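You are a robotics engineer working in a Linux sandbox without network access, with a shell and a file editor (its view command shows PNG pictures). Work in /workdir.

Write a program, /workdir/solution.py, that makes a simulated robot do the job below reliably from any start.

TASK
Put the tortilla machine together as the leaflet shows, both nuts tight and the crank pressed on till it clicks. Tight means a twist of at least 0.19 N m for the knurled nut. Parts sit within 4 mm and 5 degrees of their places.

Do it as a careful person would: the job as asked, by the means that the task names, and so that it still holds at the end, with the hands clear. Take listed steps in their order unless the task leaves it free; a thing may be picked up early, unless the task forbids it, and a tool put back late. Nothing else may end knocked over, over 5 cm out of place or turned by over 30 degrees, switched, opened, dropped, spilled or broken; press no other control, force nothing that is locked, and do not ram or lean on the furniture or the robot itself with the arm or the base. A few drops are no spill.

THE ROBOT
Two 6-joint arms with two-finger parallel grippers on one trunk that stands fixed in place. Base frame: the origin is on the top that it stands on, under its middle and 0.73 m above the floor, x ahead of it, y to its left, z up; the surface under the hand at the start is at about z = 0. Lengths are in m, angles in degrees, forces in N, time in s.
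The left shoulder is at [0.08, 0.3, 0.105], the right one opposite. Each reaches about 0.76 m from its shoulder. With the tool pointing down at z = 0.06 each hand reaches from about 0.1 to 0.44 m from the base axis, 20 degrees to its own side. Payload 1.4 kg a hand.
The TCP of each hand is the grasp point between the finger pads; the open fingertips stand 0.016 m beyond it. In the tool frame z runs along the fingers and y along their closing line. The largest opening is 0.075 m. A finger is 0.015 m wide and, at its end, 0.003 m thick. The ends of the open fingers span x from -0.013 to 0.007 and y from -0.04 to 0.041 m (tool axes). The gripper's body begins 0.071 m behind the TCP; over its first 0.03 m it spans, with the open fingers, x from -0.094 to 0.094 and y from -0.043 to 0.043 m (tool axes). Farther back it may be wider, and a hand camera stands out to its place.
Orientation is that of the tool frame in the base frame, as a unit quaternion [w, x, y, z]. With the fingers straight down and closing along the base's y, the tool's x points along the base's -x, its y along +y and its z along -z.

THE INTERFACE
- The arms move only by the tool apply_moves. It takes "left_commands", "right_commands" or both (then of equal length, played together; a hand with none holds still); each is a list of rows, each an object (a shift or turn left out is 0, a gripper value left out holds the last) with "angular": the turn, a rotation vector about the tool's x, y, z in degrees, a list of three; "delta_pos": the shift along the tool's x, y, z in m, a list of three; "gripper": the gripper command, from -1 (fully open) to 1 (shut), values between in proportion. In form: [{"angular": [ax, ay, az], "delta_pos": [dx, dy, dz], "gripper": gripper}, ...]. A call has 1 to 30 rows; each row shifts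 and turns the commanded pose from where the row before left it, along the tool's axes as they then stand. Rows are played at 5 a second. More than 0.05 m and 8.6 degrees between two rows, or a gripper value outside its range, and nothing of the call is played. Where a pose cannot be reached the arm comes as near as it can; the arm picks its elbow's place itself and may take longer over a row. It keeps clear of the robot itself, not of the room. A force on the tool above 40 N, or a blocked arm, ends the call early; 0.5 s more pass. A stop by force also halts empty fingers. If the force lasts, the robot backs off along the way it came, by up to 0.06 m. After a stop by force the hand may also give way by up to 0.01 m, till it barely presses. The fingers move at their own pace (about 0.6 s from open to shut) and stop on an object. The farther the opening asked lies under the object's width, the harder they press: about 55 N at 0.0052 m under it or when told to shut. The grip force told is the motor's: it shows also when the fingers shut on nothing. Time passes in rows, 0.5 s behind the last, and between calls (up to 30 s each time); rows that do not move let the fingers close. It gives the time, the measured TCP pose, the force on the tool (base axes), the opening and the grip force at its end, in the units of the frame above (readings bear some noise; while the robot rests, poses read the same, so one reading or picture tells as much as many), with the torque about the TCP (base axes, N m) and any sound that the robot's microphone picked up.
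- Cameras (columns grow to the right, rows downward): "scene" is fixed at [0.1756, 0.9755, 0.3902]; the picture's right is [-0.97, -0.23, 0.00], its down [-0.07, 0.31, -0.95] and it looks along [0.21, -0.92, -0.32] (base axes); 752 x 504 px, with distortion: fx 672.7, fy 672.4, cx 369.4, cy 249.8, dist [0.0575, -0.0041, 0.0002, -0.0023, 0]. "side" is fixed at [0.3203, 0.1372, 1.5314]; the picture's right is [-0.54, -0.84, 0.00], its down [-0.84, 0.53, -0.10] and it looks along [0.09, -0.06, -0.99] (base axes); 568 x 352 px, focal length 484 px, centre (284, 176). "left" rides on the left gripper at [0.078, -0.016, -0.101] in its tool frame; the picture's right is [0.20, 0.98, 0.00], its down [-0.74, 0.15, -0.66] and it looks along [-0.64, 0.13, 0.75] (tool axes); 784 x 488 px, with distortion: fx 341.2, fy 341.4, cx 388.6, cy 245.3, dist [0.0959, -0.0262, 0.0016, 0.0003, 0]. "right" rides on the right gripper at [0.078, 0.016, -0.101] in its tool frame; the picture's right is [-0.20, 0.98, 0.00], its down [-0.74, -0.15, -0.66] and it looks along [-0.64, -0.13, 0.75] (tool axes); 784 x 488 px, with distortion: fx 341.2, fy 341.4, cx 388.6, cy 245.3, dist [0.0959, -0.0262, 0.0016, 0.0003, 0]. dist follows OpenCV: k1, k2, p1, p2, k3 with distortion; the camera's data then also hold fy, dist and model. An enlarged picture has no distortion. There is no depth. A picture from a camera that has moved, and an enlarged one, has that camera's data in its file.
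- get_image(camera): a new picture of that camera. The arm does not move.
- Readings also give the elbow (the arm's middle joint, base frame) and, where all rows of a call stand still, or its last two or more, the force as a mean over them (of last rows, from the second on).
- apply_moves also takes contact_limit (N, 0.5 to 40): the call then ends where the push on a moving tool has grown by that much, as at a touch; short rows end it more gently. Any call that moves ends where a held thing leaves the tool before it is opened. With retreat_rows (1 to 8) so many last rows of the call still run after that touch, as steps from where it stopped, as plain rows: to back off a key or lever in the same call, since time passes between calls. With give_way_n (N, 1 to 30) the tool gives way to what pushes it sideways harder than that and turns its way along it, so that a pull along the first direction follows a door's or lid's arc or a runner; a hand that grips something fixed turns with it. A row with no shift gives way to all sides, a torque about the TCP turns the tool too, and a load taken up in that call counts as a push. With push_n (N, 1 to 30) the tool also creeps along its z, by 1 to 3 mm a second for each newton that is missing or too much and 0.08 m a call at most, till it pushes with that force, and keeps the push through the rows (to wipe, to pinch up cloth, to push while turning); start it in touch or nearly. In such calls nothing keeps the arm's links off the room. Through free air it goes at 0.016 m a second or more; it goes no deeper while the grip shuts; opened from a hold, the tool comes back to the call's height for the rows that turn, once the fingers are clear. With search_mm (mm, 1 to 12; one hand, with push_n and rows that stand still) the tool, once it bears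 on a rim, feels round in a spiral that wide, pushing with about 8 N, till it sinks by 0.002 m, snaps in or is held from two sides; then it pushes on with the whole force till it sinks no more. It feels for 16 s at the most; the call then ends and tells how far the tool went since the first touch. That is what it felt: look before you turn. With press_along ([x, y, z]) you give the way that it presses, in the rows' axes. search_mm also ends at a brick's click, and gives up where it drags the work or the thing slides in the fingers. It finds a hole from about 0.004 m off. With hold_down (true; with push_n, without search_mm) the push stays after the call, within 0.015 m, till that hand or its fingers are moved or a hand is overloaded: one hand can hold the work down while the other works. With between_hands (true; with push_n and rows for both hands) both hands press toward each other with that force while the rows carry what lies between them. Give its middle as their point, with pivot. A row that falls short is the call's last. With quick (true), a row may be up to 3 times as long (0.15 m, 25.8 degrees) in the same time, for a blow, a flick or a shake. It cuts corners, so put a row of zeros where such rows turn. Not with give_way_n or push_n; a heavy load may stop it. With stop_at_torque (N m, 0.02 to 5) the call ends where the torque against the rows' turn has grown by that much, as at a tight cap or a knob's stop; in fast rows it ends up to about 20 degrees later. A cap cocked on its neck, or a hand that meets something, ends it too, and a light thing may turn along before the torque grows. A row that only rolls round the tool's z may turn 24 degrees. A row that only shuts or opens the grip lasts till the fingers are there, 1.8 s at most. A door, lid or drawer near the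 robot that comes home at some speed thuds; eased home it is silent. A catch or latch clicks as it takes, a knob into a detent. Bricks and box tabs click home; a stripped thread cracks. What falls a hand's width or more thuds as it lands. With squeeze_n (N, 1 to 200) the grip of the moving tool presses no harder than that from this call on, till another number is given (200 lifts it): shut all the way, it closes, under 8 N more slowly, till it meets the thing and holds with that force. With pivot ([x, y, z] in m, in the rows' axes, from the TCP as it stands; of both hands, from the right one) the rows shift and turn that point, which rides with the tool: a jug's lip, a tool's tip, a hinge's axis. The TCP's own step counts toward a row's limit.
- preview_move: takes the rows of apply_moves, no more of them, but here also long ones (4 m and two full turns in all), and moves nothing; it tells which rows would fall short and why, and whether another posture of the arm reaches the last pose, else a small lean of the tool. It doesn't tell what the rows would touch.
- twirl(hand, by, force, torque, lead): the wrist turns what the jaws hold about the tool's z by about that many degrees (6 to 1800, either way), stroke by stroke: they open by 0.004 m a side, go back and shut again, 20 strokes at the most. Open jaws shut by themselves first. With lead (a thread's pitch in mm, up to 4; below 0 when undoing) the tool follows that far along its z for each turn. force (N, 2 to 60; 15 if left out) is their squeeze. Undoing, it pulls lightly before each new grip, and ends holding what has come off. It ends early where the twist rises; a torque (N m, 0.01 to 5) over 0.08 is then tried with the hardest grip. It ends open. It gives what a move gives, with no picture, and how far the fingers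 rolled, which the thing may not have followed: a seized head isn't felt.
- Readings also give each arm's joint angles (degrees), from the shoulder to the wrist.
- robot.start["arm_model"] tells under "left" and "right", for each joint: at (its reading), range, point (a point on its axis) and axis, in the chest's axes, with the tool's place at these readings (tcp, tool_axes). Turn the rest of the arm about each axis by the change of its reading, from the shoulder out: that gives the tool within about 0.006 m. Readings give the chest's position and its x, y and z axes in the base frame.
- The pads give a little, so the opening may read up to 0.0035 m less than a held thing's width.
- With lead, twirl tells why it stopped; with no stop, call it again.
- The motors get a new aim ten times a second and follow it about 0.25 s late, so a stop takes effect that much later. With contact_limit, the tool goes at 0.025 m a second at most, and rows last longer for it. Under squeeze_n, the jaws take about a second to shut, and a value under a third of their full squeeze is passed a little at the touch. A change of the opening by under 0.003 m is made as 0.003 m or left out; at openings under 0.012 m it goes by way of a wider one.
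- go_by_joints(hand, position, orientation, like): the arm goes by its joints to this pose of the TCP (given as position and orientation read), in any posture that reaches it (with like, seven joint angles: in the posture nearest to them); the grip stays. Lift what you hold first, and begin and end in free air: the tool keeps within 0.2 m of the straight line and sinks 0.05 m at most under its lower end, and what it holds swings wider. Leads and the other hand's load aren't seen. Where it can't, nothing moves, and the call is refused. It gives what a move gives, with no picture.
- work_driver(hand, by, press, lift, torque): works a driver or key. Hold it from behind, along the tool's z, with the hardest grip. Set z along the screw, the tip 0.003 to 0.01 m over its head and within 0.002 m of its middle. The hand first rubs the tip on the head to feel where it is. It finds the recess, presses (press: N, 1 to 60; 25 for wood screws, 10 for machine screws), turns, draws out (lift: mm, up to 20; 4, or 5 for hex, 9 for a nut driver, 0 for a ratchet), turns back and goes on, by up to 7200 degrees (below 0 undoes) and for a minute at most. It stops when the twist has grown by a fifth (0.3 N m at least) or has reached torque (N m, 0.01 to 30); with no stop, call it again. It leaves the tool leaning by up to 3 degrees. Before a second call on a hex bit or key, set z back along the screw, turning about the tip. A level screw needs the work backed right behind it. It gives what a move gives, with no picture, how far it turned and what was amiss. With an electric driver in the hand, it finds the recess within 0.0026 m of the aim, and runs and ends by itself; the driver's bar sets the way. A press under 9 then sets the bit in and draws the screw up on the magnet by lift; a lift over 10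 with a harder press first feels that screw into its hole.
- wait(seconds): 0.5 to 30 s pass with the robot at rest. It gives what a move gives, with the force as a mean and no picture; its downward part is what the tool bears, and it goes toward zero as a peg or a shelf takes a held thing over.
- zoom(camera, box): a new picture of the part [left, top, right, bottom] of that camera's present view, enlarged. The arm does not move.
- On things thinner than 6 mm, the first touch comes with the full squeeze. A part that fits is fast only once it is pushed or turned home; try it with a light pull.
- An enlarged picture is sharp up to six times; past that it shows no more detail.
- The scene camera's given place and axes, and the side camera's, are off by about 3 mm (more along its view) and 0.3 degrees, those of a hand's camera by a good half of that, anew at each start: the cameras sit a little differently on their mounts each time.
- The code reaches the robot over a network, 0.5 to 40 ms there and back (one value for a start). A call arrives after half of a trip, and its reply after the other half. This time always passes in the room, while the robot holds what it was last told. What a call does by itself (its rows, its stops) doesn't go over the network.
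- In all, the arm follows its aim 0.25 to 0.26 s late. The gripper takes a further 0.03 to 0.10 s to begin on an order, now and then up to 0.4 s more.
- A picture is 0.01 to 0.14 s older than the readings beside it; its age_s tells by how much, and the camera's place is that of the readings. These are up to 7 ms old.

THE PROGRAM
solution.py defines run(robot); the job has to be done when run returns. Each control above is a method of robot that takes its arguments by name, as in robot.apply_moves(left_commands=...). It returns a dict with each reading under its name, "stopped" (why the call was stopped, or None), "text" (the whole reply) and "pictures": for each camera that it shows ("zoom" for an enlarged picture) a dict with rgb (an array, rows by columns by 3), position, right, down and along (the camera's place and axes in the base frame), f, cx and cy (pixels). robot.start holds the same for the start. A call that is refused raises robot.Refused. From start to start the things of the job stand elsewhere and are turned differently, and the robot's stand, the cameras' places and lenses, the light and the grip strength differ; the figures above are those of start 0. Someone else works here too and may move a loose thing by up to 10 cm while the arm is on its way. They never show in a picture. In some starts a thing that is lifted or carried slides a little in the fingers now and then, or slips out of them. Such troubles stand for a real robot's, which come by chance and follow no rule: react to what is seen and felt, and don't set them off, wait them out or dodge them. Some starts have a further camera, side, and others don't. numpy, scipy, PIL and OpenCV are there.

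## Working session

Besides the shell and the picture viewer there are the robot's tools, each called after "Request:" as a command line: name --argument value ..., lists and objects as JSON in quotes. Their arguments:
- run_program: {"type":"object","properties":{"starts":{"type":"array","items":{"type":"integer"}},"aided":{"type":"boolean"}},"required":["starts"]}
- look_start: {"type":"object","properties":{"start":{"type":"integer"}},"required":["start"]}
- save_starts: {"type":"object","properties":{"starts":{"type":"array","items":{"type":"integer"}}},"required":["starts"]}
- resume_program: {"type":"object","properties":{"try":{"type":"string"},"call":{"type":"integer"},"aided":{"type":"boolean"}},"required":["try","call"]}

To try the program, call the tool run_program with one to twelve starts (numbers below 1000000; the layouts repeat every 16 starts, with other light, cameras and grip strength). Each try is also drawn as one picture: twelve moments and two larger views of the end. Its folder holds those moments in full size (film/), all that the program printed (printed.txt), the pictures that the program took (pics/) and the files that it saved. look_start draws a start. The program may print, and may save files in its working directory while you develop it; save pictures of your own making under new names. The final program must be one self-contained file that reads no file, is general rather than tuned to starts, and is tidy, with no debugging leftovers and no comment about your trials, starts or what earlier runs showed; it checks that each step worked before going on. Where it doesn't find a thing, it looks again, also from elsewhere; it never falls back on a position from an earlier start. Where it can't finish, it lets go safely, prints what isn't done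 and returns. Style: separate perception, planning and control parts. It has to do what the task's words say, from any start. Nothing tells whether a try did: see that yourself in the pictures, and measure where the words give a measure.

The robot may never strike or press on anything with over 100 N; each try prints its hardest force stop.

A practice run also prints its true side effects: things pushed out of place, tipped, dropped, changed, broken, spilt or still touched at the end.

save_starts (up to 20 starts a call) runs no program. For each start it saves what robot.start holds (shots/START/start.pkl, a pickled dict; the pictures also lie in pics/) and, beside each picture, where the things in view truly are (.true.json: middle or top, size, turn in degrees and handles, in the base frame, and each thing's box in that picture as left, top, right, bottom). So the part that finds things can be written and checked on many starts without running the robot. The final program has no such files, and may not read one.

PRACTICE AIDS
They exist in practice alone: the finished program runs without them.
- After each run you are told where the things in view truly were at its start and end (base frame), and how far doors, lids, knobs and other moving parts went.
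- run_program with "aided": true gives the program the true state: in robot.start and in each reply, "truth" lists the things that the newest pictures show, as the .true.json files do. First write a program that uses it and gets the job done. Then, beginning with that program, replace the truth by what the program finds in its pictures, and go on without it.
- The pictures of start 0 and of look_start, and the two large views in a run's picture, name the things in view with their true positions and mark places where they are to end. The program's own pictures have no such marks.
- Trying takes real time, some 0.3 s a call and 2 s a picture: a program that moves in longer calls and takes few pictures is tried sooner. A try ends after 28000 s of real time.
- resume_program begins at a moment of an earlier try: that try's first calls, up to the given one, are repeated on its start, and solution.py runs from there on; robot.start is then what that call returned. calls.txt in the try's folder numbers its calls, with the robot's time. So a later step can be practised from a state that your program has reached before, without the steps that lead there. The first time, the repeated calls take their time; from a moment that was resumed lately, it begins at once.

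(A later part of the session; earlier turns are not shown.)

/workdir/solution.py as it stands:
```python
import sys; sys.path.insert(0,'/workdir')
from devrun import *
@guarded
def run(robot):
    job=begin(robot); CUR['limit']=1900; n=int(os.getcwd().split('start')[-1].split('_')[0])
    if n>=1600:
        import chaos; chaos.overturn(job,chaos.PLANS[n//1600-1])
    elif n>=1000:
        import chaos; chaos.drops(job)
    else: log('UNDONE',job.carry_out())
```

```bash
cd /workdir && cat build.py && python build.py && wc solution.py && sed -n 1,420p solution.py
```

```text
import glob
open('/workdir/solution.py','w').write(''.join(open(f).read() for f in sorted(glob.glob('/workdir/src/*.py'))))
  2660  16082 136809 solution.py
"""Assembles the tortilla machine.

The arms' readings are some millimetres and degrees off, so every grasp and every
fit is steered by the hand cameras: solid models of the parts and of the frame are
matched to the edges in the pictures, and the hand is moved by what is left over.
"""
import contextlib
import functools
import itertools

import cv2
import numpy as np
from scipy.spatial import ConvexHull
from scipy.spatial.transform import Rotation

cv2.setNumThreads(1)

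MM = 0.001
HANDS = ("left", "right")
EX, EY, EZ = np.eye(3)


# =============================================================================
# Geometry: poses and solids
# =============================================================================

def unit(v):
    v = np.asarray(v, float)
    return v / (np.linalg.norm(v, axis=-1, keepdims=True) + 1e-12)


def pose(position=(0, 0, 0), rotation=None):
    out = np.eye(4)
    out[:3, 3] = position
    if rotation is not None:
        out[:3, :3] = rotation
    return out


def shift(x=0.0, y=0.0, z=0.0):
    return pose((x, y, z))


def turn(x=0.0, y=0.0, z=0.0):
    """The pose that turns by a rotation vector given in degrees."""
    return pose(rotation=cv2.Rodrigues(np.radians([x, y, z]))[0])


def inverse(t):
    return pose(-t[:3, :3].T @ t[:3, 3], t[:3, :3].T)


def carry(t, points):
    return np.asarray(points) @ t[:3, :3].T + t[:3, 3]


def from_twist(twist):
    """Pose from three shifts (m) and a rotation vector (rad)."""
    return pose(twist[:3], cv2.Rodrigues(np.array(twist[3:], float))[0])


def to_twist(t):
    return np.r_[t[:3, 3], Rotation.from_matrix(t[:3, :3]).as_rotvec()]


def gap(a, b):
    """Distance (m) and angle (degrees) between two poses."""
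    twist = to_twist(inverse(a) @ b)
    return np.linalg.norm(twist[:3]), np.degrees(np.linalg.norm(twist[3:]))


def blend(a, b, share):
    out = a @ from_twist(np.r_[0, 0, 0, to_twist(inverse(a) @ b)[3:] * share])
    out[:3, 3] = a[:3, 3] + share * (b[:3, 3] - a[:3, 3])
    return out


def heading(t):
    return np.degrees(np.arctan2(t[1, 0], t[0, 0]))


def level_fit(points, targets):
    """The level shift and turn that bring points nearest to their targets."""
    points, targets = points[:, :2], targets[:, :2]
    moments = (points - points.mean(axis=0)).T @ targets
    angle = np.degrees(np.arctan2(moments[0, 1] - moments[1, 0], np.trace(moments)))
    return shift(*targets.mean(axis=0)) @ turn(z=angle) @ shift(*-points.mean(axis=0))


def spread(*sigmas):
    """Covariance of a twist from three lengths (mm) and three angles (degrees)."""
    return np.diag(np.r_[np.array(sigmas[:3]) * MM, np.radians(sigmas[3:])] ** 2)


def adjoint(t):
    """Maps a twist in the axes of t to the same motion in the outer axes."""
    rot, (x, y, z) = t[:3, :3], t[:3, 3]
    out = np.zeros((6, 6))
    out[:3, :3] = out[3:, 3:] = rot
    out[:3, 3:] = np.array([[0, -z, y], [z, 0, -x], [-y, x, 0]]) @ rot
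    return out


class Solid:
    """A convex solid, given by its corners in millimetres."""

    def __init__(self, corners, tone=None, outline=True):
        self.corners = np.asarray(corners, float) * MM
        self.tone = tone
        self.outline = outline
        hull = ConvexHull(self.corners)
        _, first, face = np.unique(np.round(hull.equations * [1, 1, 1, 10], 4) + 0.0, axis=0,
                                   return_index=True, return_inverse=True)
        self.planes = hull.equations[first]
        self.triangles, self.normals = self.corners[hull.simplices], hull.equations[:, :3]
        self.volume = hull.volume
        self.edges = [(*np.delete(hull.simplices[i], k), face[i], face[j])
                      for i, near in enumerate(hull.neighbors) for k, j in enumerate(near)
                      if i < j and hull.equations[i, :3] @ hull.equations[j, :3] < 0.9999]


def box(xs, ys, zs, *tone, **options):
    return Solid(list(itertools.product(xs, ys, zs)), *tone, **options)


def tapered(layers, *tone, **options):
    """The hull of level rectangles, each given as (xs, ys, z)."""
    return Solid([(x, y, z) for xs, ys, z in layers for x in xs for y in ys], *tone, **options)


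def circle(axis, centre, radius, level, sides):
    angles = np.arange(sides) * 2 * np.pi / sides
    flat = np.c_[np.cos(angles), np.sin(angles)] * radius + centre
    return np.insert(flat, axis, level, axis=1)


def turned(axis, profile, *tone, centre=(0, 0), sides=24, **options):
    """A solid of revolution; its profile lists (level along the axis, radius)."""
    return Solid(np.vstack([circle(axis, centre, r, level, sides) for level, r in profile]), *tone, **options)


class Shape:
    """Solids and the rims of their holes, with points sampled on edges and faces."""

    CREASE = np.cos(np.radians(28))

    def __init__(self, solids, holes=(), spacing=2.5 * MM):
        self.solids = solids
        self.planes = np.vstack([s.planes for s in solids])
        self.starts = np.cumsum([0] + [len(s.planes) for s in solids[:-1]])
        self.corners = np.vstack([s.corners for s in solids])
        self.centre = (self.corners.min(0) + self.corners.max(0)) / 2
        self.half_size = np.ptp(self.corners, axis=0) / 2
        self.radius = np.linalg.norm(self.corners - self.centre, axis=1).max()
        ends, normals, owner, nodes = [], [], [], []
        for k, solid in enumerate(solids):
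            base = sum(map(len, nodes))
            nodes.append(solid.corners)
            for i, j, f, g in solid.edges if solid.outline else ():
                ends.append((base + i, base + j))
                normals.append(solid.planes[[f, g], :3])
                owner.append(k)
        for axis, centre, radius, level, facing in holes:
            base = sum(map(len, nodes))
            nodes.append(circle(axis, centre, radius, level, 24) * MM)
            for i in range(24):
                ends.append((base + i, base + (i + 1) % 24))
                normals.append(np.eye(3)[[axis, axis]] * facing)
                owner.append(-1)
        self.nodes = np.vstack(nodes)
        self._sample(np.array(ends, int).reshape(-1, 2), np.array(normals).reshape(-1, 2, 3),
                     np.array(owner, int), spacing)
        self._sprinkle()

    def _sprinkle(self, count=500):
        triangles = np.vstack([s.triangles for s in self.solids])
        normals = np.vstack([s.normals for s in self.solids])
        tones = np.concatenate([[s.tone or ""] * len(s.triangles) for s in self.solids])
        areas = np.linalg.norm(np.cross(*(triangles[:, 1:] - triangles[:, :1]).swapaxes(0, 1)), axis=1)
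        chance = np.random.default_rng(0)
        picks = chance.choice(len(areas), count, p=areas / areas.sum())
        spots = np.einsum("ij,ijk->ik", chance.dirichlet((1, 1, 1), count), triangles[picks])
        keep = self.depth(spots + 0.3 * MM * normals[picks]) < 0
        self.spots, self.spot_normals, self.spot_tones = spots[keep], normals[picks][keep], tones[picks][keep]

    def _sample(self, ends, normals, owner, spacing):
        length = np.linalg.norm(self.nodes[ends[:, 1]] - self.nodes[ends[:, 0]], axis=1)
        count = np.maximum(np.round(length / spacing), 1).astype(int)
        edge = np.repeat(np.arange(len(ends)), count)
        share = (np.arange(len(edge)) - np.repeat(np.cumsum(count) - count, count) + 0.5) / count[edge]
        a, b = self.nodes[ends[edge, 0]], self.nodes[ends[edge, 1]]
        points = a + share[:, None] * (b - a)
        n1, n2 = normals[edge, 0], normals[edge, 1]
        cosine = np.sum(n1 * n2, axis=1, keepdims=True)
        past1, past2 = unit(n2 - cosine * n1), unit(n1 - cosine * n2)
        probe = 0.15 * MM
        beside1 = self.depth(points + probe * (past1 - 0.3 * n1)) > 0
        beside2 = self.depth(points + probe * (past2 - 0.3 * n2)) > 0
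        outside = self.depth(points + probe * unit(n1 + n2)) > 0
        hole = owner[edge] < 0
        crease = cosine[:, 0] < self.CREASE
        free = ~outside & ~(crease & (beside1 | beside2))
        nook = crease & outside & (beside1 ^ beside2)
        keep = hole | free | nook
        self.points, self.along = points[keep], unit(b - a)[keep]
        self.normal1, self.normal2 = n1[keep], n2[keep]
        self.sharp, self.nook = (crease | hole)[keep], (nook & ~hole)[keep]
        self.owner, self.edge = owner[edge][keep], edge[keep]
        self.ends, self.share = ends[edge][keep], share[keep]
        self.length = (length / count)[edge][keep]

    def depth(self, points):
        """How deep points lie inside the shape; outside, about minus their distance."""
        heights = points @ self.planes[:, :3].T + self.planes[:, 3]
        return -np.maximum.reduceat(heights, self.starts, axis=1).min(axis=1)

    def hides(self, eye, points, grow=-0.12 * MM):
        """Which points the shape hides from the eye, all in its own axes."""
        rays = points - eye
        reach = np.clip(rays @ (self.centre - eye) / np.sum(rays * rays, axis=1), 0, 1)
        near = np.linalg.norm(eye + reach[:, None] * rays - self.centre, axis=1) < self.radius + abs(grow)
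        hidden = np.zeros(len(points), bool)
        if near.any():
            rate = rays[near] @ self.planes[:, :3].T
            rate[np.abs(rate) < 1e-12] = 1e-12
            meet = (grow - self.planes[:, 3] - self.planes[:, :3] @ eye) / rate
            enter = np.maximum.reduceat(np.where(rate < 0, meet, 0.0), self.starts, axis=1)
            leave = np.minimum.reduceat(np.where(rate > 0, meet, 1.0), self.starts, axis=1)
            hidden[near] = (np.maximum(enter, 0.0) < np.minimum(leave, 1.0)).any(axis=1)
        return hidden


# =============================================================================
# Models: the parts (in millimetres) and how the leaflet puts them together
# =============================================================================
# The machine's axes: origin on the table midway between the side walls, x from the
# open front to the back stop, y along the rollers toward the gears, z up.

SIDES = (-1, 1)
WALL_Y, WALL_TOP, SLOT_X, AXLE_Z = 68.1, 105.0, 23.55, 79.8
BAR_TOP, STUD_TOP, BOARD_TOP = 112.8, 123.0, 8.0


def span(side, a, b):
    return sorted((side * a, side * b))


def chamfered(xs, ys, z0, z1, cut, length, *tone):
    """A block whose end at z1 is cut back by cut over the given length."""
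    inner = [(low + cut, high - cut) for low, high in (xs, ys)]
    return tapered([(xs, ys, z0), (xs, ys, z1 - np.sign(z1 - z0) * length), (*inner, z1)], *tone)


def frame_shape():
    solids = [box((-74.8, 74.8), (-79.7, 104.3), (0, 11.8), "red"), box((58.7, 66.5), (-62.1, 62.1), (11.8, 25.2), "red")]
    for side in SIDES:
        wall = span(side, WALL_Y - 6, WALL_Y + 6)
        solids.append(box((-50, 50), wall, (11.8, 74.8), "red"))
        solids += [chamfered(xs, wall, 74.8, WALL_TOP, 0.85, 3.2, "red")
                   for xs in ((-50, -29.35), (-17.8, 17.8), (29.35, 50))]
        solids.append(turned(2, [(WALL_TOP, 2.9), (STUD_TOP - 1, 2.9), (STUD_TOP, 2.1)],
                             centre=(0, side * WALL_Y), sides=16))
        solids.append(box(span(side, 53.9, 60.1), (86.6, 103.5), (11.8, 49.7), "red"))
        solids += [box(span(side, 46.1, 53.9), ys, (11.8, 49.7), "red") for ys in ((86.6, 92.5), (97.7, 103.5))]
    return Shape(solids)


def roller_shape(tone, shaft_end):
    return Shape([turned(1, [(-60, 21.5), (-58.5, 23), (58.5, 23), (60, 21.5)], tone, sides=32),
                  turned(1, [(shaft_end, 4.2), (shaft_end + 1, 4.95), (78, 4.95)], sides=16),
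                  turned(1, [(78, 23.2), (85.5, 23.2)], "brass", sides=20)], spacing=2 * MM)


def cradle_shape():
    ends = [span(side, 63, 72.8) for side in SIDES]
    return Shape([box((-11.9, 11.9), ys, (-27, -5), "wood") for ys in ends]
                 + [box(span(side, 5.7, 11.9), ys, (-5, 3.6), "wood") for ys in ends for side in SIDES])


def bar_shape():
    feet = [chamfered(span(side, 18.55, 28.45), (-5.65, 5.65), 18.9, 0, 0.7, 1.7, "brass") for side in SIDES]
    return Shape([box((-50, 50), (-9, 9), (18.9, 26.7), "steel")] + feet,
                 [(2, (x, 0), 4.0, z, facing) for x in (-40, 0, 40) for z, facing in ((26.7, 1), (18.9, -1))],
                 spacing=1.5 * MM)


def nut_shape():
    return Shape([turned(2, [(4.9, 12.4), (15, 12.4)], "brass", sides=32), turned(2, [(0, 7.05), (4.9, 7.05)], "brass")],
                 [(2, (0, 0), 3.3, 15, 1), (2, (0, 0), 3.3, 0, -1)], spacing=1.2 * MM)


def guard_shape():
    return Shape([box((-53, 53), (-2, 2), (0, 98.6), "yellow"), box((-44.1, 44.1), (-10, -2), (95.1, 98.6), "yellow")],
                 spacing=2 * MM)


def holder_shape():
    return Shape([box((-34.8, 34.8), span(side, 2.5, 10.6), (0, 24), "wood") for side in SIDES])


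def hopper_shape():
    solids = []
    for side in SIDES:
        end, length = span(side, 48.05, 51.05), (-48.05, 48.05)
        solids += [box(span(side, 33.9, 36.9), length, (28, 52), "steel"), box((-36.9, 36.9), end, (28, 52), "steel"),
                   box((-39.8, 39.8), end, (11.1, 28), "steel"),
                   tapered([((-26, 26), end, 11.1), ((-20, 20), end, 2.1)], "steel"),
                   tapered([(span(side, 33.9, 36.9), length, 28), (span(side, 17, 20), length, 2.1)], "steel"),
                   box(span(side, 35, 45), (-74, 74), (8, 11.1), "steel")]
        solids += [turned(2, [(0, 1.8), (1.5, 3), (8, 3)], centre=(side * 40, y), sides=16) for y in (-WALL_Y, WALL_Y)]
    return Shape(solids, spacing=2 * MM)


def lid_shape():
    return Shape([box((-38, 38), (-52, 52), (7.8, 12), "brown"),
                  chamfered((-33, 33), (-47.3, 47.3), 7.8, 0, 1.5, 1.5, "brown"),
                  turned(2, [(12, 9.85), (24, 9.85)], "brown"),
                  turned(2, [(24, 9.85), (28.3, 12.7), (33.2, 12.3), (34, 11)], "brown")], spacing=2 * MM)


def slide_shape():
    return Shape([box((-62, 62), (-60.5, 60.5), (0, 4), "white"), box((59, 62), (-57.5, 57.5), (4, 10.4), "white"),
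                  chamfered((-61.8, -56), (-19.2, 19.2), 4, 29.5, 1, 1, "black")]
                 + [box((-62, 62), span(side, 57.5, 60.5), (4, 10.4), "white") for side in SIDES], spacing=2 * MM)


def crank_shape():
    """Origin in the mouth of the bore, the arm along x."""
    return Shape([turned(1, [(-26, 10.05), (0, 10.05)], "steel"), box((0, 54), (-25.2, -20.4), (-5.7, 5.7), "steel"),
                  turned(1, [(-26.4, 7), (-20.4, 7)], "brown", centre=(52.2, 0)),
                  turned(1, [(-66, 9), (-65, 10), (-29.4, 10), (-26.4, 7)], "brown", centre=(52.2, 0))],
                 [(1, (0, 0), 5.45, 0, 1)], spacing=1.5 * MM)


def rack_shape():
    """The towel rack on the wall behind the table: four arms, two with cloths; origin under its hinge."""
    solids = []
    for z, bearing, cloth in ((250, 140, 55), (280, 175, None), (310, 215, 105), (340, 106, None)):
        arm = [turned(0, [(15, 5.5), (355, 5.5)], "steel", centre=(0, z), sides=12),
               turned(0, [(354, 5), (360, 9), (366, 9), (372, 4)], "black", centre=(0, z), sides=12)]
        if cloth:
            arm.append(tapered([((80, 315), (-9, 9), z + 9), ((70, 325), (-28, 28), cloth)], outline=False))
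        solids += [Solid(carry(turn(z=bearing), part.corners / MM), part.tone, part.outline) for part in arm]
    return Shape(solids, spacing=4 * MM)


def gripper_shape(opening):
    """The fingers and the slide behind them, in the tool's axes."""
    layers = (((-6, 5.8), (0, 2.95), 15.5), ((-27, 7.3), (0, 6.55), -12.1),
              ((-44.3, 7.2), (1.6, 14.6), -31.6), ((-62, 7.5), (2.3, 21.4), -48.5))
    solids = [box((-90, 10), (-44, 44), (-78, -52), outline=False)]
    for side in SIDES:
        half = opening / MM / 2
        placed = [(xs, span(side, half + a, half + b), z) for xs, (a, b), z in layers]
        solids += [tapered(placed[k:k + 2], "black") for k in range(3)]
        solids.append(box((-90, 9.5), span(side, half + 1.3, half + 22.4), (-71, -48.5), outline=False))
    return Shape(solids, spacing=1.5 * MM)


def at(x=0.0, y=0.0, z=0.0):
    return shift(x * MM, y * MM, z * MM)


class Kind:
    """A kind of part: its shape, the turns that leave it the same, the ways it can lie, and its weight (N)."""

    def __init__(self, name, shape, same=(), lies=(), axis=None, weight=0.0):
        self.name, self.shape, self.axis, self.weight = name, shape, axis, weight
        self.same = [np.eye(4), *same]
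        self.rests = [self.resting(way) for way in (np.eye(4), *lies)]
        levers = np.sqrt(np.sum(shape.half_size ** 2) - shape.half_size ** 2)
        about = adjoint(pose(shape.centre))
        self.floor = about @ spread(0.15, 0.15, 0.15, *np.degrees(0.3 * MM / levers)) @ about.T

    def resting(self, way):
        """The pose of the part turned that way, its middle over the origin, on the plane z = 0."""
        middle = carry(way, self.shape.centre)
        return shift(-middle[0], -middle[1], -carry(way, self.shape.corners)[:, 2].min()) @ way


HALF_TURN = [turn(z=180)]
FRAME = Kind("frame", frame_shape())
BOARD = Kind("board", Shape([box((-125, 125), (-150, 150), (0, BOARD_TOP), "wood")], spacing=5 * MM), HALF_TURN)
RACK = Kind("towel rack", rack_shape())
CRADLE = Kind("cradle", cradle_shape())
HOLDER = Kind("holder", holder_shape())
WHITE = Kind("white roller", roller_shape("white", -99.5), axis=1, weight=3.0)
BLUE = Kind("blue roller", roller_shape("blue", -77.5), axis=1, weight=3.0)
BAR = Kind("bearing bar", bar_shape(), HALF_TURN, [turn(x=80), turn(x=180)], weight=0.6)
NUT = Kind("nut", nut_shape(), lies=[turn(x=25), turn(x=50), turn(x=85), turn(x=180)], axis=2, weight=0.4)
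GUARD = Kind("gear guard", guard_shape(), lies=[turn(x=-90), turn(x=85)], weight=0.6)
HOPPER = Kind("hopper", hopper_shape(), HALF_TURN, [turn(y=79), turn(x=180)], weight=1.8)
LID = Kind("lid", lid_shape(), HALF_TURN, [turn(y=139)], weight=0.4)
SLIDE = Kind("slide", slide_shape(), weight=0.9)
CRANK = Kind("crank", crank_shape(), lies=[turn(x=180)], weight=0.6)

STANDS = {WHITE: CRADLE, BLUE: CRADLE, GUARD: HOLDER}
STORED = {kind: Kind(kind.name, Shape(kind.shape.solids + stand.shape.solids)) for kind, stand in STANDS.items()}


# =============================================================================
# Models: the arms
# =============================================================================

LIMITS = np.array([[-148, 148], [-88, 118], [2, 175], [-88, 88], [2, 178], [-118, 118]], float)
COMPLIANCE = np.array([0.72, 0.72, 0.72, 5.7, 5.7, 5.7])  # degrees per N m
UPPER_ARM, FOREARM, WRIST, TOOL = 0.264, (0.245, 0.06), 0.074, (0.044, 0.0, 0.1663)


def side_of(hand):
    return 1 if hand == "left" else -1


def other_hand(hand):
    return HANDS[hand == HANDS[0]]


def arm_base(hand):
    return np.array([0.06, 0.3 * side_of(hand), 0.105])
```

```bash
cd /workdir && sed -n 420,900p solution.py
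```

```text
def arm_frames(hand, q):
    """Poses of shoulder, elbow, the two wrist joints and the tool at joint angles q (degrees)."""
    side = side_of(hand)
    shoulder = pose(arm_base(hand)) @ turn(z=-side * q[0]) @ shift(0.02) @ turn(y=q[1])
    elbow = shoulder @ shift(z=UPPER_ARM) @ turn(y=q[2] - 90)
    bend = elbow @ shift(FOREARM[0], 0, FOREARM[1]) @ turn(y=q[3])
    swivel = bend @ shift(WRIST) @ turn(z=side * (q[4] - 90)) @ turn(y=90)
    return shoulder, elbow, bend, swivel, swivel @ turn(z=-side * q[5]) @ shift(*TOOL)


def forward(hand, q):
    return arm_frames(hand, q)[-1]


def joints_for(hand, tools):
    """Joint angles (degrees) for one tool pose or a stack of them; NaN where out of reach."""
    side, axes = side_of(hand), tools[..., :3, :3]
    wrist = tools[..., :3, 3] - axes @ TOOL - arm_base(hand)
    yaw = np.arctan2(wrist[..., 1], wrist[..., 0])
    cos, sin = np.cos(yaw)[..., None], np.sin(yaw)[..., None]
    ahead = cos * axes[..., 0, :] + sin * axes[..., 1, :]
    across, up = cos * axes[..., 1, :] - sin * axes[..., 0, :], axes[..., 2, :]
    dip = np.arctan2(-up[..., 2], ahead[..., 2])
    reach = np.hypot(wrist[..., 0], wrist[..., 1]) - 0.02 - WRIST * np.cos(dip)
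    height = wrist[..., 2] + WRIST * np.sin(dip)
    far = np.hypot(reach, height)
    corner = (UPPER_ARM ** 2 + far ** 2 - np.hypot(*FOREARM) ** 2) / (2 * UPPER_ARM * far)
    lean = np.arctan2(reach, height) - np.arccos(np.where(np.abs(corner) < 0.995, corner, np.nan))
    slope = (np.arctan2(UPPER_ARM * np.cos(lean) - height, reach - UPPER_ARM * np.sin(lean))
             + np.arctan2(FOREARM[1], FOREARM[0]))
    normal = np.sin(dip)[..., None] * ahead + np.cos(dip)[..., None] * up
    roll = np.arctan2(normal[..., 1], -normal[..., 0])
    swing = np.arcsin(np.clip(across[..., 2], -1, 1))
    return np.degrees(np.stack([-side * yaw, lean, slope - lean + np.pi / 2, dip - slope,
                                np.pi / 2 + side * swing, -side * roll], axis=-1))


def slack(q):
    """Degrees left to the nearest joint limit."""
    return np.nan_to_num(np.minimum(q - LIMITS[:, 0], LIMITS[:, 1] - q).min(axis=-1), nan=-99.0)


def joint_twists(hand, q):
    """The tool's twist, in its own axes, for one degree of each joint."""
    back = inverse(forward(hand, q))
    return np.array([to_twist(back @ forward(hand, q + 0.01 * step)) * 100 for step in np.eye(6)]).T


def yielding(hand, q, point, force):
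    """How far (degrees) the joints give way to a force, in the base's axes, on a point in the tool's axes."""
    local = forward(hand, q)[:3, :3].T @ force
    return COMPLIANCE * np.degrees(np.r_[local, np.cross(point, local)] @ joint_twists(hand, q))


def bending(q):
    """How the joints' offsets and their sag under the links' weight add to the angles read."""
    lean, slope, dip = np.moveaxis(np.radians(np.cumsum(q[..., 1:4], axis=-1) - [0, 104, 90]), -1, 0)
    out = np.zeros(q.shape + (11,))
    out[..., :6] = np.eye(6)
    out[..., 1, 6] = np.sin(lean)
    out[..., 1, 7] = out[..., 2, 8] = np.cos(slope)
    out[..., 2, 9] = out[..., 3, 10] = np.cos(dip)
    return out


def read_pose(reading, hand):
    w, x, y, z = reading[hand + "_orientation"]
    return pose(reading[hand + "_position"], Rotation.from_quat([x, y, z, w]).as_matrix())


def camera_pose(picture):
    left, _, right = np.linalg.svd(np.c_[picture["right"], picture["down"], picture["along"]])
    return pose(picture["position"], left @ right)


# =============================================================================
# Perception: matching a model to one picture
# =============================================================================

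DICE = np.random.default_rng(0)

# Hue (degrees in Lab), its spread, and the range of saturation of each coloured tone.
TONES = {"red": (36, 9, 0.68, 2.0), "brown": (44, 12, 0.3, 0.62), "blue": (279, 18, 0.32, 2.0),
         "yellow": (87, 8, 0.6, 2.0), "brass": (78, 16, 0.5, 2.0), "wood": (72, 8, 0.27, 0.48)}


def ramp(values, start, end):
    return np.clip((values - start) / (end - start), 0, 1)


class View:
    """A picture without distortion, and what is read from it."""

    WAYS = 8

    def __init__(self, picture, cast=(1, 1, 1)):
        rgb = picture["rgb"]
        self.height, self.width = rgb.shape[:2]
        self.focus = np.array([picture["f"], picture.get("fy", picture["f"])])
        self.middle = np.array([picture["cx"], picture["cy"]]) - 0.5
        self.up = np.array([picture[axis][2] for axis in ("right", "down", "along")])
        lens = np.array([[self.focus[0], 0, self.middle[0]], [0, self.focus[1], self.middle[1]], [0, 0, 1]])
        us, vs = cv2.initUndistortRectifyMap(lens, np.array(picture.get("dist", np.zeros(5)), float), None, lens,
                                             (self.width, self.height), cv2.CV_32FC1)
        self.valid = (us > 3) & (us < self.width - 4) & (vs > 3) & (vs < self.height - 4)
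        self.valid[:3] = self.valid[-3:] = self.valid[:, :3] = self.valid[:, -3:] = False
        self.rgb = cv2.remap(rgb, us, vs, cv2.INTER_CUBIC, borderMode=cv2.BORDER_REPLICATE)
        balanced = self.rgb.astype(np.float32) / np.float32(255 * np.asarray(cast))
        self.lab = cv2.GaussianBlur(cv2.cvtColor(balanced.clip(0, 1), cv2.COLOR_RGB2Lab), (0, 0), 0.7)

    def pixels(self, points):
        return points[..., :2] / np.maximum(points[..., 2:], 1e-3) * self.focus + self.middle

    def cells(self, points):
        """Row and column of points in the camera's axes; points outside fall on the border."""
        uv = self.pixels(points) + 0.5
        return (np.clip(uv[..., 1], 0, self.height - 1).astype(np.intp),
                np.clip(uv[..., 0], 0, self.width - 1).astype(np.intp))

    def tones(self, names, cells=...):
        """How well each pixel, or each of those given, fits each tone, from 0 to 1."""
        light, a, b = np.moveaxis(cv2.GaussianBlur(self.lab, (0, 0), 0.8)[cells], -1, 0)
        saturation, hue = np.sqrt(a * a + b * b) / (light + 16), np.degrees(np.arctan2(b, a))

        def fit(name):
            if name in TONES:
                middle, width, low, high = TONES[name]
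                return (ramp(180 - np.abs(np.abs(hue - middle) - 180), 2 * width, width)
                        * ramp(saturation, low - 0.1, low) * ramp(saturation, high + 0.1, high))
            if name == "black":
                return ramp(light, 40, 28)
            grey = ramp(saturation, 0.33, 0.22) * ramp(-a / (light + 16), 0.1, 0.05)
            return grey * ramp(light, *{"white": (20, 34), "steel": (12, 22)}[name])

        return np.array([fit(name) for name in names], np.float32).reshape(len(names), *light.shape)

    def slope(self, cells):
        return np.hypot(*(cv2.Sobel(self.lab[..., 0], cv2.CV_32F, *order, scale=1 / 8)[cells] for order in ((1, 0), (0, 1))))

    def edge_map(self, reach):
        """For each way an edge can run, whether one runs that way within reach pixels."""
        dx, dy = (cv2.Sobel(self.lab, cv2.CV_32F, *order, scale=1 / 8) for order in ((1, 0), (0, 1)))
        xx, yy, xy = (cv2.GaussianBlur(m @ np.ones(3, np.float32), (0, 0), 1.2) for m in (dx * dx, dy * dy, dx * dy))
        power = np.hypot(xx - yy, 2 * xy)
        way = np.arctan2(2 * xy, xx - yy) + np.pi
        layers = np.zeros((self.WAYS, self.height, self.width), np.float32)
        for k in range(self.WAYS):
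            layer = power / (power + 3) * ramp(np.cos(way - 2 * np.pi * k / self.WAYS), 0.55, 0.9)
            layers[k] = cv2.GaussianBlur(cv2.dilate(layer, np.ones((reach | 1, reach | 1), np.uint8)), (0, 0), reach / 3)
        return layers - 0.7 * layers.mean(axis=0)

    def free_of(self, covers):
        """The pixels that none of the shapes, given with their poses before the camera, covers."""
        mask = np.zeros((self.height, self.width), np.uint8)
        for shape, place in covers:
            for solid in shape.solids:
                corners = carry(place, solid.corners)
                if corners[:, 2].max() > 0.01:
                    corners[:, 2] = np.maximum(corners[:, 2], 0.005)
                    cv2.fillConvexPoly(mask, cv2.convexHull(np.round(self.pixels(corners)).astype(np.int32)), 1)
        return self.valid & (cv2.dilate(mask, np.ones((5, 5), np.uint8)) == 0)


def facing_edges(shape, eye):
    rays = eye - shape.points
    first, second = np.sum(rays * shape.normal1, axis=1) > 0, np.sum(rays * shape.normal2, axis=1) > 0
    return np.flatnonzero(np.where(shape.sharp, first | second, first ^ second))


def facing_spots(shape, eye, up=EZ):
    """Spots of a known tone that face the eye; polished steel shows its tone only where it faces up."""
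    facing = np.sum(unit(eye - shape.spots) * shape.spot_normals, axis=1) > 0.2
    mirror = (shape.spot_tones == "steel") & (shape.spot_normals @ up < 0.5)
    return np.flatnonzero(facing & ~mirror & (shape.spot_tones != ""))


def in_sight(view, shape, place, points, covers):
    """Which of the shape's points the picture shows."""
    seen = carry(place, points)
    shown = (seen[:, 2] > 0.02) & view.valid[view.cells(seen)]
    shown[shown] = ~shape.hides(inverse(place)[:3, 3], points[shown])
    for other, where, grow in covers:
        back = inverse(where)
        shown[shown] = ~other.hides(back[:3, 3], carry(back, seen[shown]), grow)
    return shown


class Edges:
    """The model's visible edges at one pose, and the picture's contrast across each."""

    def __init__(self, view, shape, place, covers, reach):
        chosen = facing_edges(shape, inverse(place)[:3, 3])
        seen = carry(place, shape.points[chosen])
        step = view.pixels(seen + shape.length[chosen, None] * shape.along[chosen] @ place[:3, :3].T) - view.pixels(seen)
        size = np.minimum(np.linalg.norm(step, axis=1), 12)
        keep = np.diff(np.floor(np.r_[0, np.cumsum(size)] / 3)) > 0
        keep[keep] = in_sight(view, shape, place, shape.points[chosen[keep]], covers)
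        chosen, seen, along = chosen[keep], seen[keep], unit(step[keep])
        self.reach, self.size, self.pixels = reach, np.maximum(size[keep], 3), view.pixels(seen)
        across = np.c_[-along[:, 1], along[:, 0]]
        rate = np.c_[across, -np.sum(across * seen[:, :2], axis=1) / seen[:, 2]] * view.focus[0] / seen[:, 2:]
        rate = rate @ place[:3, :3]
        self.rates = np.c_[rate, np.cross(shape.points[chosen], rate)]
        if len(chosen):
            line = self.pixels[:, None] + np.arange(-reach - 1, reach + 2)[None, :, None] * across[:, None]
            strips = [cv2.remap(view.lab, (line + aside * along[:, None]).astype(np.float32), None, cv2.INTER_LINEAR,
                                borderMode=cv2.BORDER_REPLICATE) for aside in (-1.5, 0, 1.5)]
            profile = sum(strips) / 3
            contrast = np.linalg.norm(profile[:, 2:] - profile[:, :-2], axis=2) / 2
            lengthwise = np.linalg.norm(strips[2] - strips[0], axis=2)[:, 1:-1] / 3
            self.contrast = contrast * ramp(lengthwise / (contrast + 0.5), 0.6, 0.25)
            before, here, after = contrast[:, :-2], contrast[:, 1:-1], contrast[:, 2:]
            peak = (here > before) & (here >= after) & (here > 0.8)
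            self.offsets = (np.arange(1 - reach, reach)
                            + peak * 0.5 * (before - after) / np.minimum(before - 2 * here + after, -1e-6))
            self.strength = peak * np.minimum(self.contrast[:, 1:-1] / 3, 1.5) ** 1.5

    def best_twist(self, start, cov):
        """Tries twists at random, ever nearer to the best, for the one that lies on most contrast."""
        some = np.arange(0, len(self.rates), max(1, len(self.rates) // 250))
        merit = np.minimum(self.contrast[some] / 3, 1)
        merit -= merit.mean(axis=1, keepdims=True)
        best = start
        for k in range(6):
            soft = cv2.GaussianBlur(merit, (0, 1), max(0.7, self.reach / 10 * 0.7 ** k), sigmaY=0.01)
            soft[:, [0, -1]] = 0
            twists = best + DICE.normal(size=(1200, 6)) @ np.linalg.cholesky(cov + 1e-14 * np.eye(6)).T
            twists[0] = best
            cells = np.clip(twists @ self.rates[some].T + self.reach + 0.5, 0, 2 * self.reach).astype(np.intp)
            order = np.argsort(-soft[np.arange(len(some)), cells].mean(axis=1))[:40]
            best, cov = twists[order[0]], 0.8 * np.cov(twists[order].T) + 0.05 * cov
        return best

    def pair(self, twist, blur, aside=0.0):
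        """The offset of the picture's edge that goes with each sample, and the trust in it."""
        pull = self.strength * np.exp(-0.5 * ((self.offsets - (self.rates @ twist + aside)[:, None]) / blur) ** 2)
        total = pull.sum(axis=1)
        nearest = self.offsets[np.arange(len(pull)), pull.argmax(axis=1)]
        offsets = nearest if blur < 1.6 else (pull * self.offsets).sum(axis=1) / (total + 1e-9)
        return offsets, total / (total + 0.15)


class Match:
    """A fitted pose before the camera, what the edges tell about it, and how well they fit."""

    def __init__(self, place, knowledge=np.zeros((6, 6))):
        self.place, self.knowledge, self.pull = place, knowledge, np.zeros(6)
        self.support = self.tint = self.clutter = self.length = self.reach = 0.0
        self.taken = False

    @property
    def merit(self):
        return self.support * ramp(self.tint, -0.1, 0.75) * ramp(self.clutter, 1.5, 0.1) * ramp(self.length, 10, 50)

    @property
    def evidence(self):
        """The length of edge (pixels) that fits better than it would by chance."""
        return (self.merit - 0.4) * self.length

    def credible(self, least):
        """The wider the search was, the better a match has to be."""
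        return self.merit > least + 0.13 * ramp(self.reach, 8, 30)


def match(view, shape, guess, cov, covers=(), known=False):
    """Fits the shape's edges to the picture, from a guess with the given covariance; a known thing may lie in the dark."""
    prior, place, reach = np.linalg.inv(cov), guess, None
    edges = Edges(view, shape, place, covers, 2)
    if len(edges.size) < 8:
        return Match(guess)
    widest = int(np.clip(2.8 * np.sqrt(np.mean(np.sum(edges.rates @ cov * edges.rates, axis=1))), 6, 56))
    for reach in sorted({widest, max(widest // 2, 5), max(widest // 4, 5), 4}, reverse=True) + [4]:
        edges = Edges(view, shape, place, covers, reach)
        if len(edges.size) < 8:
            return Match(guess)
        rates, moved, twist = edges.rates, to_twist(inverse(guess) @ place), np.zeros(6)
        if reach > 7:
            twist = edges.best_twist(twist, np.linalg.inv(prior + rates.T @ rates / len(rates) / (reach / 3.5) ** 2))
        for blur in np.geomspace(max(reach / 7, 1.3), max(reach / 12, 0.8), 5):
            offsets, trust = edges.pair(twist, blur)
            weights = trust * edges.size / 8 / blur ** 2
            knowledge = rates.T @ (rates * weights[:, None])
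            twist = np.linalg.solve(knowledge + prior, rates.T @ (weights * offsets) - prior @ moved)
        place = place @ from_twist(twist)
    found = Match(place)
    found.knowledge, found.pull = knowledge, rates.T @ (weights * (offsets - rates @ twist))
    found.support = np.average(edges.pair(twist, 0.7)[1], weights=edges.size)
    found.length, found.reach = edges.size.sum(), widest
    up = view.up @ place[:3, :3]
    spots = facing_spots(shape, inverse(place)[:3, 3], up)
    spots = spots[in_sight(view, shape, place, shape.spots[spots], covers)]
    cells = rows, columns = view.cells(carry(place, shape.spots[spots]))
    names, which = np.unique(shape.spot_tones[spots], return_inverse=True)
    fits = np.maximum(view.tones(names, cells)[which, np.arange(len(spots))], known * 0.65 * ramp(view.lab[cells][:, 0], 28, 12))
    telling = np.where(shape.spot_tones[spots] == "black", 20.0, 1.0)
    found.tint = np.average(fits, weights=telling) if len(fits) > 3 else 0.6
    inner = np.linalg.norm(np.c_[columns, rows][:, None] - edges.pixels, axis=2).min(axis=1, initial=99) > 3.5
    inner &= (shape.spot_tones[spots] != "steel") | (np.abs(shape.spot_normals[spots]).max(axis=1) > 0.999)
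    found.clutter = np.sum(ramp(view.slope(cells)[inner], 2, 4)) / (inner.sum() + 3)
    return found


@functools.lru_cache(maxsize=None)
def sketch(shape, bearing, rise, edge_count=56, spot_count=16, up=(0, 0, 1)):
    """A few edge samples and spots that show when the shape is seen from that direction."""
    bearing, rise = np.radians([bearing, rise])
    eye = shape.centre + 0.3 * np.array([np.cos(bearing) * np.cos(rise), np.sin(bearing) * np.cos(rise), np.sin(rise)])
    edges, spots = facing_edges(shape, eye), facing_spots(shape, eye, up)
    edges, spots = edges[~shape.hides(eye, shape.points[edges])], spots[~shape.hides(eye, shape.spots[spots])]
    if not len(spots):
        spots = np.flatnonzero(shape.spot_tones != "")
    lengths = np.cumsum(shape.length[edges])
    return (edges[np.searchsorted(lengths, (np.arange(edge_count) + 0.5) / edge_count * lengths[-1])],
            spots[np.arange(spot_count) * len(spots) // spot_count])


def scan(view, camera, kind, rest, area, free, count=3):
    """The likeliest places on the table for a part lying that way, by its tones and edges."""
    shape, back = kind.shape, inverse(camera)
    step = float(np.clip(shape.radius / 13, 2.5 * MM, 10 * MM))
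    grid = np.stack(np.meshgrid(*(np.arange(*ends, step) for ends in area), [4 * MM]), axis=-1).reshape(-1, 3)
    names, counts = np.unique(shape.spot_tones[shape.spot_tones != ""], return_counts=True)
    tones = np.where(free, view.tones(names), np.nan)
    tone_of = np.searchsorted(names, shape.spot_tones).clip(0, len(names) - 1)
    middles = carry(back, grid + carry(rest, shape.centre))
    near = max(3, int(0.8 * shape.radius * view.focus[0] / 0.3)) | 1
    hint = cv2.blur(np.nan_to_num(tones[counts.argmax()]), (near, near))[view.cells(middles)]
    inside = np.all(np.abs(view.pixels(middles) - view.middle) < view.middle + near / 2, axis=1)
    grid = grid[inside & (hint > 0.04) & (middles[:, 2] > 0.04) & (np.linalg.norm(middles, axis=1) < 0.52)]
    if not len(grid):
        return []
    edges = np.where(free, view.edge_map(max(3, int(1.3 * step * view.focus[0] / 0.3))), np.nan)
    round_one = kind.axis is not None and abs(rest[2, kind.axis]) > 0.99
    sweep = 360 / len(kind.same) if abs(rest[2, 2]) > 0.99 else 360
    found = []
    for yaw in [0] if round_one else np.linspace(0, sweep, int(np.radians(sweep) * shape.radius / step / 1.7), False):
        way = turn(z=yaw) @ rest
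        rays = unit((camera[:3, 3] - grid - carry(way, shape.centre)) @ way[:3, :3])
        codes = (np.round(np.degrees(np.arctan2(rays[:, 1], rays[:, 0])) / 15) * 100
                 + np.round(np.degrees(np.arcsin(rays[:, 2])) / 15) + 50).astype(int)
        codes, which = np.unique(codes, return_inverse=True)
        sketches = [sketch(shape, code // 100 * 15, (code % 100 - 50) * 15, up=tuple(rest[2, :3])) for code in codes]
        origins, before = (grid @ back[:3, :3].T).astype(np.float32), back @ way
        spots = np.array([s[1] for s in sketches])[which]
        tint = seen_mean(tones[(tone_of[spots], *view.cells(carry(before, shape.spots)[spots] + origins[:, None]))])
        good = np.flatnonzero(tint > 0.4)
        samples = np.array([s[0] for s in sketches])[which[good]]
        scores = edge_fit(view, edges, shape, before, samples, origins[good]) * ramp(tint[good], 0.1, 0.8)
        found += [(scores[k], pose(grid[good[k]]) @ way) for k in np.argsort(-scores)[:60]]
    best = []
    for score, place in sorted(found, key=lambda entry: -entry[0]):
        if score > 0.12 and len(best) < count and not any(alike(kind, place, other) for _, other in best):
            best.append((score, place))
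    return best


def edge_fit(view, edges, shape, place, samples, shifts):
    """For each shift of the shape before the camera, how well its edge samples lie on the picture's edges."""
    seen = carry(place, shape.points)[samples] + shifts[:, None]
    along = (shape.along @ place[:3, :3].T)[samples]
    run = along[..., :2] - seen[..., :2] * along[..., 2:] / seen[..., 2:]
    ways = np.round(np.arctan2(run[..., 1], run[..., 0]) / np.pi * View.WAYS).astype(np.intp) % View.WAYS
    return seen_mean(edges[(ways, *view.cells(seen))])


def seen_mean(values):
    """The mean of each row over the samples in sight; rows that are largely hidden count less."""
    shown = np.isfinite(values).sum(axis=1)
    return np.nansum(values, axis=1) / np.maximum(shown, 0.6 * values.shape[1])


def alike(kind, a, b, leeway=1.0):
    apart = np.linalg.norm(carry(a, kind.shape.centre) - carry(b, kind.shape.centre))
    return (apart < leeway * (0.2 * kind.shape.radius + 5 * MM)
            and gap(nearest_twin(kind, a, b), b)[1] < 20 * leeway)


# =============================================================================
# Perception: where arms, cameras and things are believed to be
# =============================================================================

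class Body:
    """Something with an uncertain place in its parent's axes (no parent: the base frame)."""

    doubtful = False

    def __init__(self, cells, place, parent=None, kind=None):
        self.cells, self.place, self.parent, self.kind = cells, place, parent, kind

    @property
    def pose(self):
        return self.place if self.parent is None else self.parent.pose @ self.place

    @property
    def held(self):
        return isinstance(self.parent, Tool)

    def rates(self, size):
        """The body's twist for a change of each of the filter's values."""
        out = np.zeros((6, size)) if self.parent is None else adjoint(inverse(self.place)) @ self.parent.rates(size)
        out[:, self.cells] += np.eye(6)
        return out

    def correct(self, change):
        self.place = self.place @ from_twist(change[self.cells])


class Tool(Body):
    """A hand: its reading, bent by the joints' offsets and sag, shifted, and a small rest that drifts."""

    REST, PLAY = spread(1.2, 1.2, 1.2, 0.3, 0.3, 0.3), spread(0.3, 0.3, 0.3, 0.08, 0.08, 0.08)
    BEND, OFFSET = np.diag([1.0, 1.0, 1.0, 9.0, 9.0, 9.0] + [0.5] * 5), np.eye(3) * (15 * MM) ** 2

    def __init__(self, hand, extend, reading):
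        super().__init__(extend(self.REST), np.eye(4))
        self.hand, self.opening = hand, reading[hand + "_opening"]
        self.bend, self.bend_cells = np.zeros(11), extend(self.BEND)
        self.offset, self.offset_cells = np.zeros(3), extend(self.OFFSET)
        self.q = joints_for(hand, read_pose(reading, hand))

    @property
    def pose(self):
        return self.pose_at(self.q)

    def true_joints(self, q):
        return q + bending(q) @ self.bend

    def pose_at(self, q):
        return pose(self.offset) @ forward(self.hand, self.true_joints(q)) @ self.place

    def joints_at(self, tools):
        """The joint readings at which the tool truly has that pose, or those poses."""
        true = joints_for(self.hand, pose(-self.offset) @ tools @ inverse(self.place))
        return true - bending(true - bending(true) @ self.bend) @ self.bend

    def rates(self, size):
        out = super().rates(size)
        out[:, self.bend_cells] = joint_twists(self.hand, self.true_joints(self.q)) @ bending(self.q)
        out[:3, self.offset_cells] = self.pose[:3, :3].T
        return out

    def correct(self, change):
        super().correct(change)
        self.bend, self.offset = self.bend + change[self.bend_cells], self.offset + change[self.offset_cells]


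class World:
    """A Kalman filter over both arms, their cameras and all things found."""

    FLOOR = spread(0.15, 0.15, 0.15, 0.12, 0.12, 0.12)

    def __init__(self, start):
        self.cov, self.bodies, self.things, self.rack = np.zeros((0, 0)), [], [], None
        self.tools, self.cameras, self.told_mounts = {}, {}, {}
        for hand in HANDS:
            tool = Tool(hand, self.extend, start)
            mount = inverse(read_pose(start, hand)) @ camera_pose(start["pictures"][hand])
            self.tools[hand], self.told_mounts[hand] = tool, mount
            self.cameras[hand] = Body(self.extend(spread(1.5, 1.5, 2, 0.2, 0.2, 0.2)), mount, tool)
            self.bodies += [tool, self.cameras[hand]]
            self.learn(None, tool, Match(tool.pose, np.linalg.inv(spread(4, 4, 4, 30, 30, 30))))

    def extend(self, cov):
        old = len(self.cov)
        self.cov = np.pad(self.cov, (0, len(cov)))
        self.cov[old:, old:] = cov
        return slice(old, len(self.cov))

    def add(self, kind, place, cov, parent=None):
        thing = Body(self.extend(cov), place, parent, kind)
        self.bodies.append(thing)
        self.things.append(thing)
        return thing

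    def forget(self, thing):
        self.things = [other for other in self.things if thing not in (other, other.parent)]

    def all(self, kind):
        return [thing for thing in self.things if thing.kind is kind]
```

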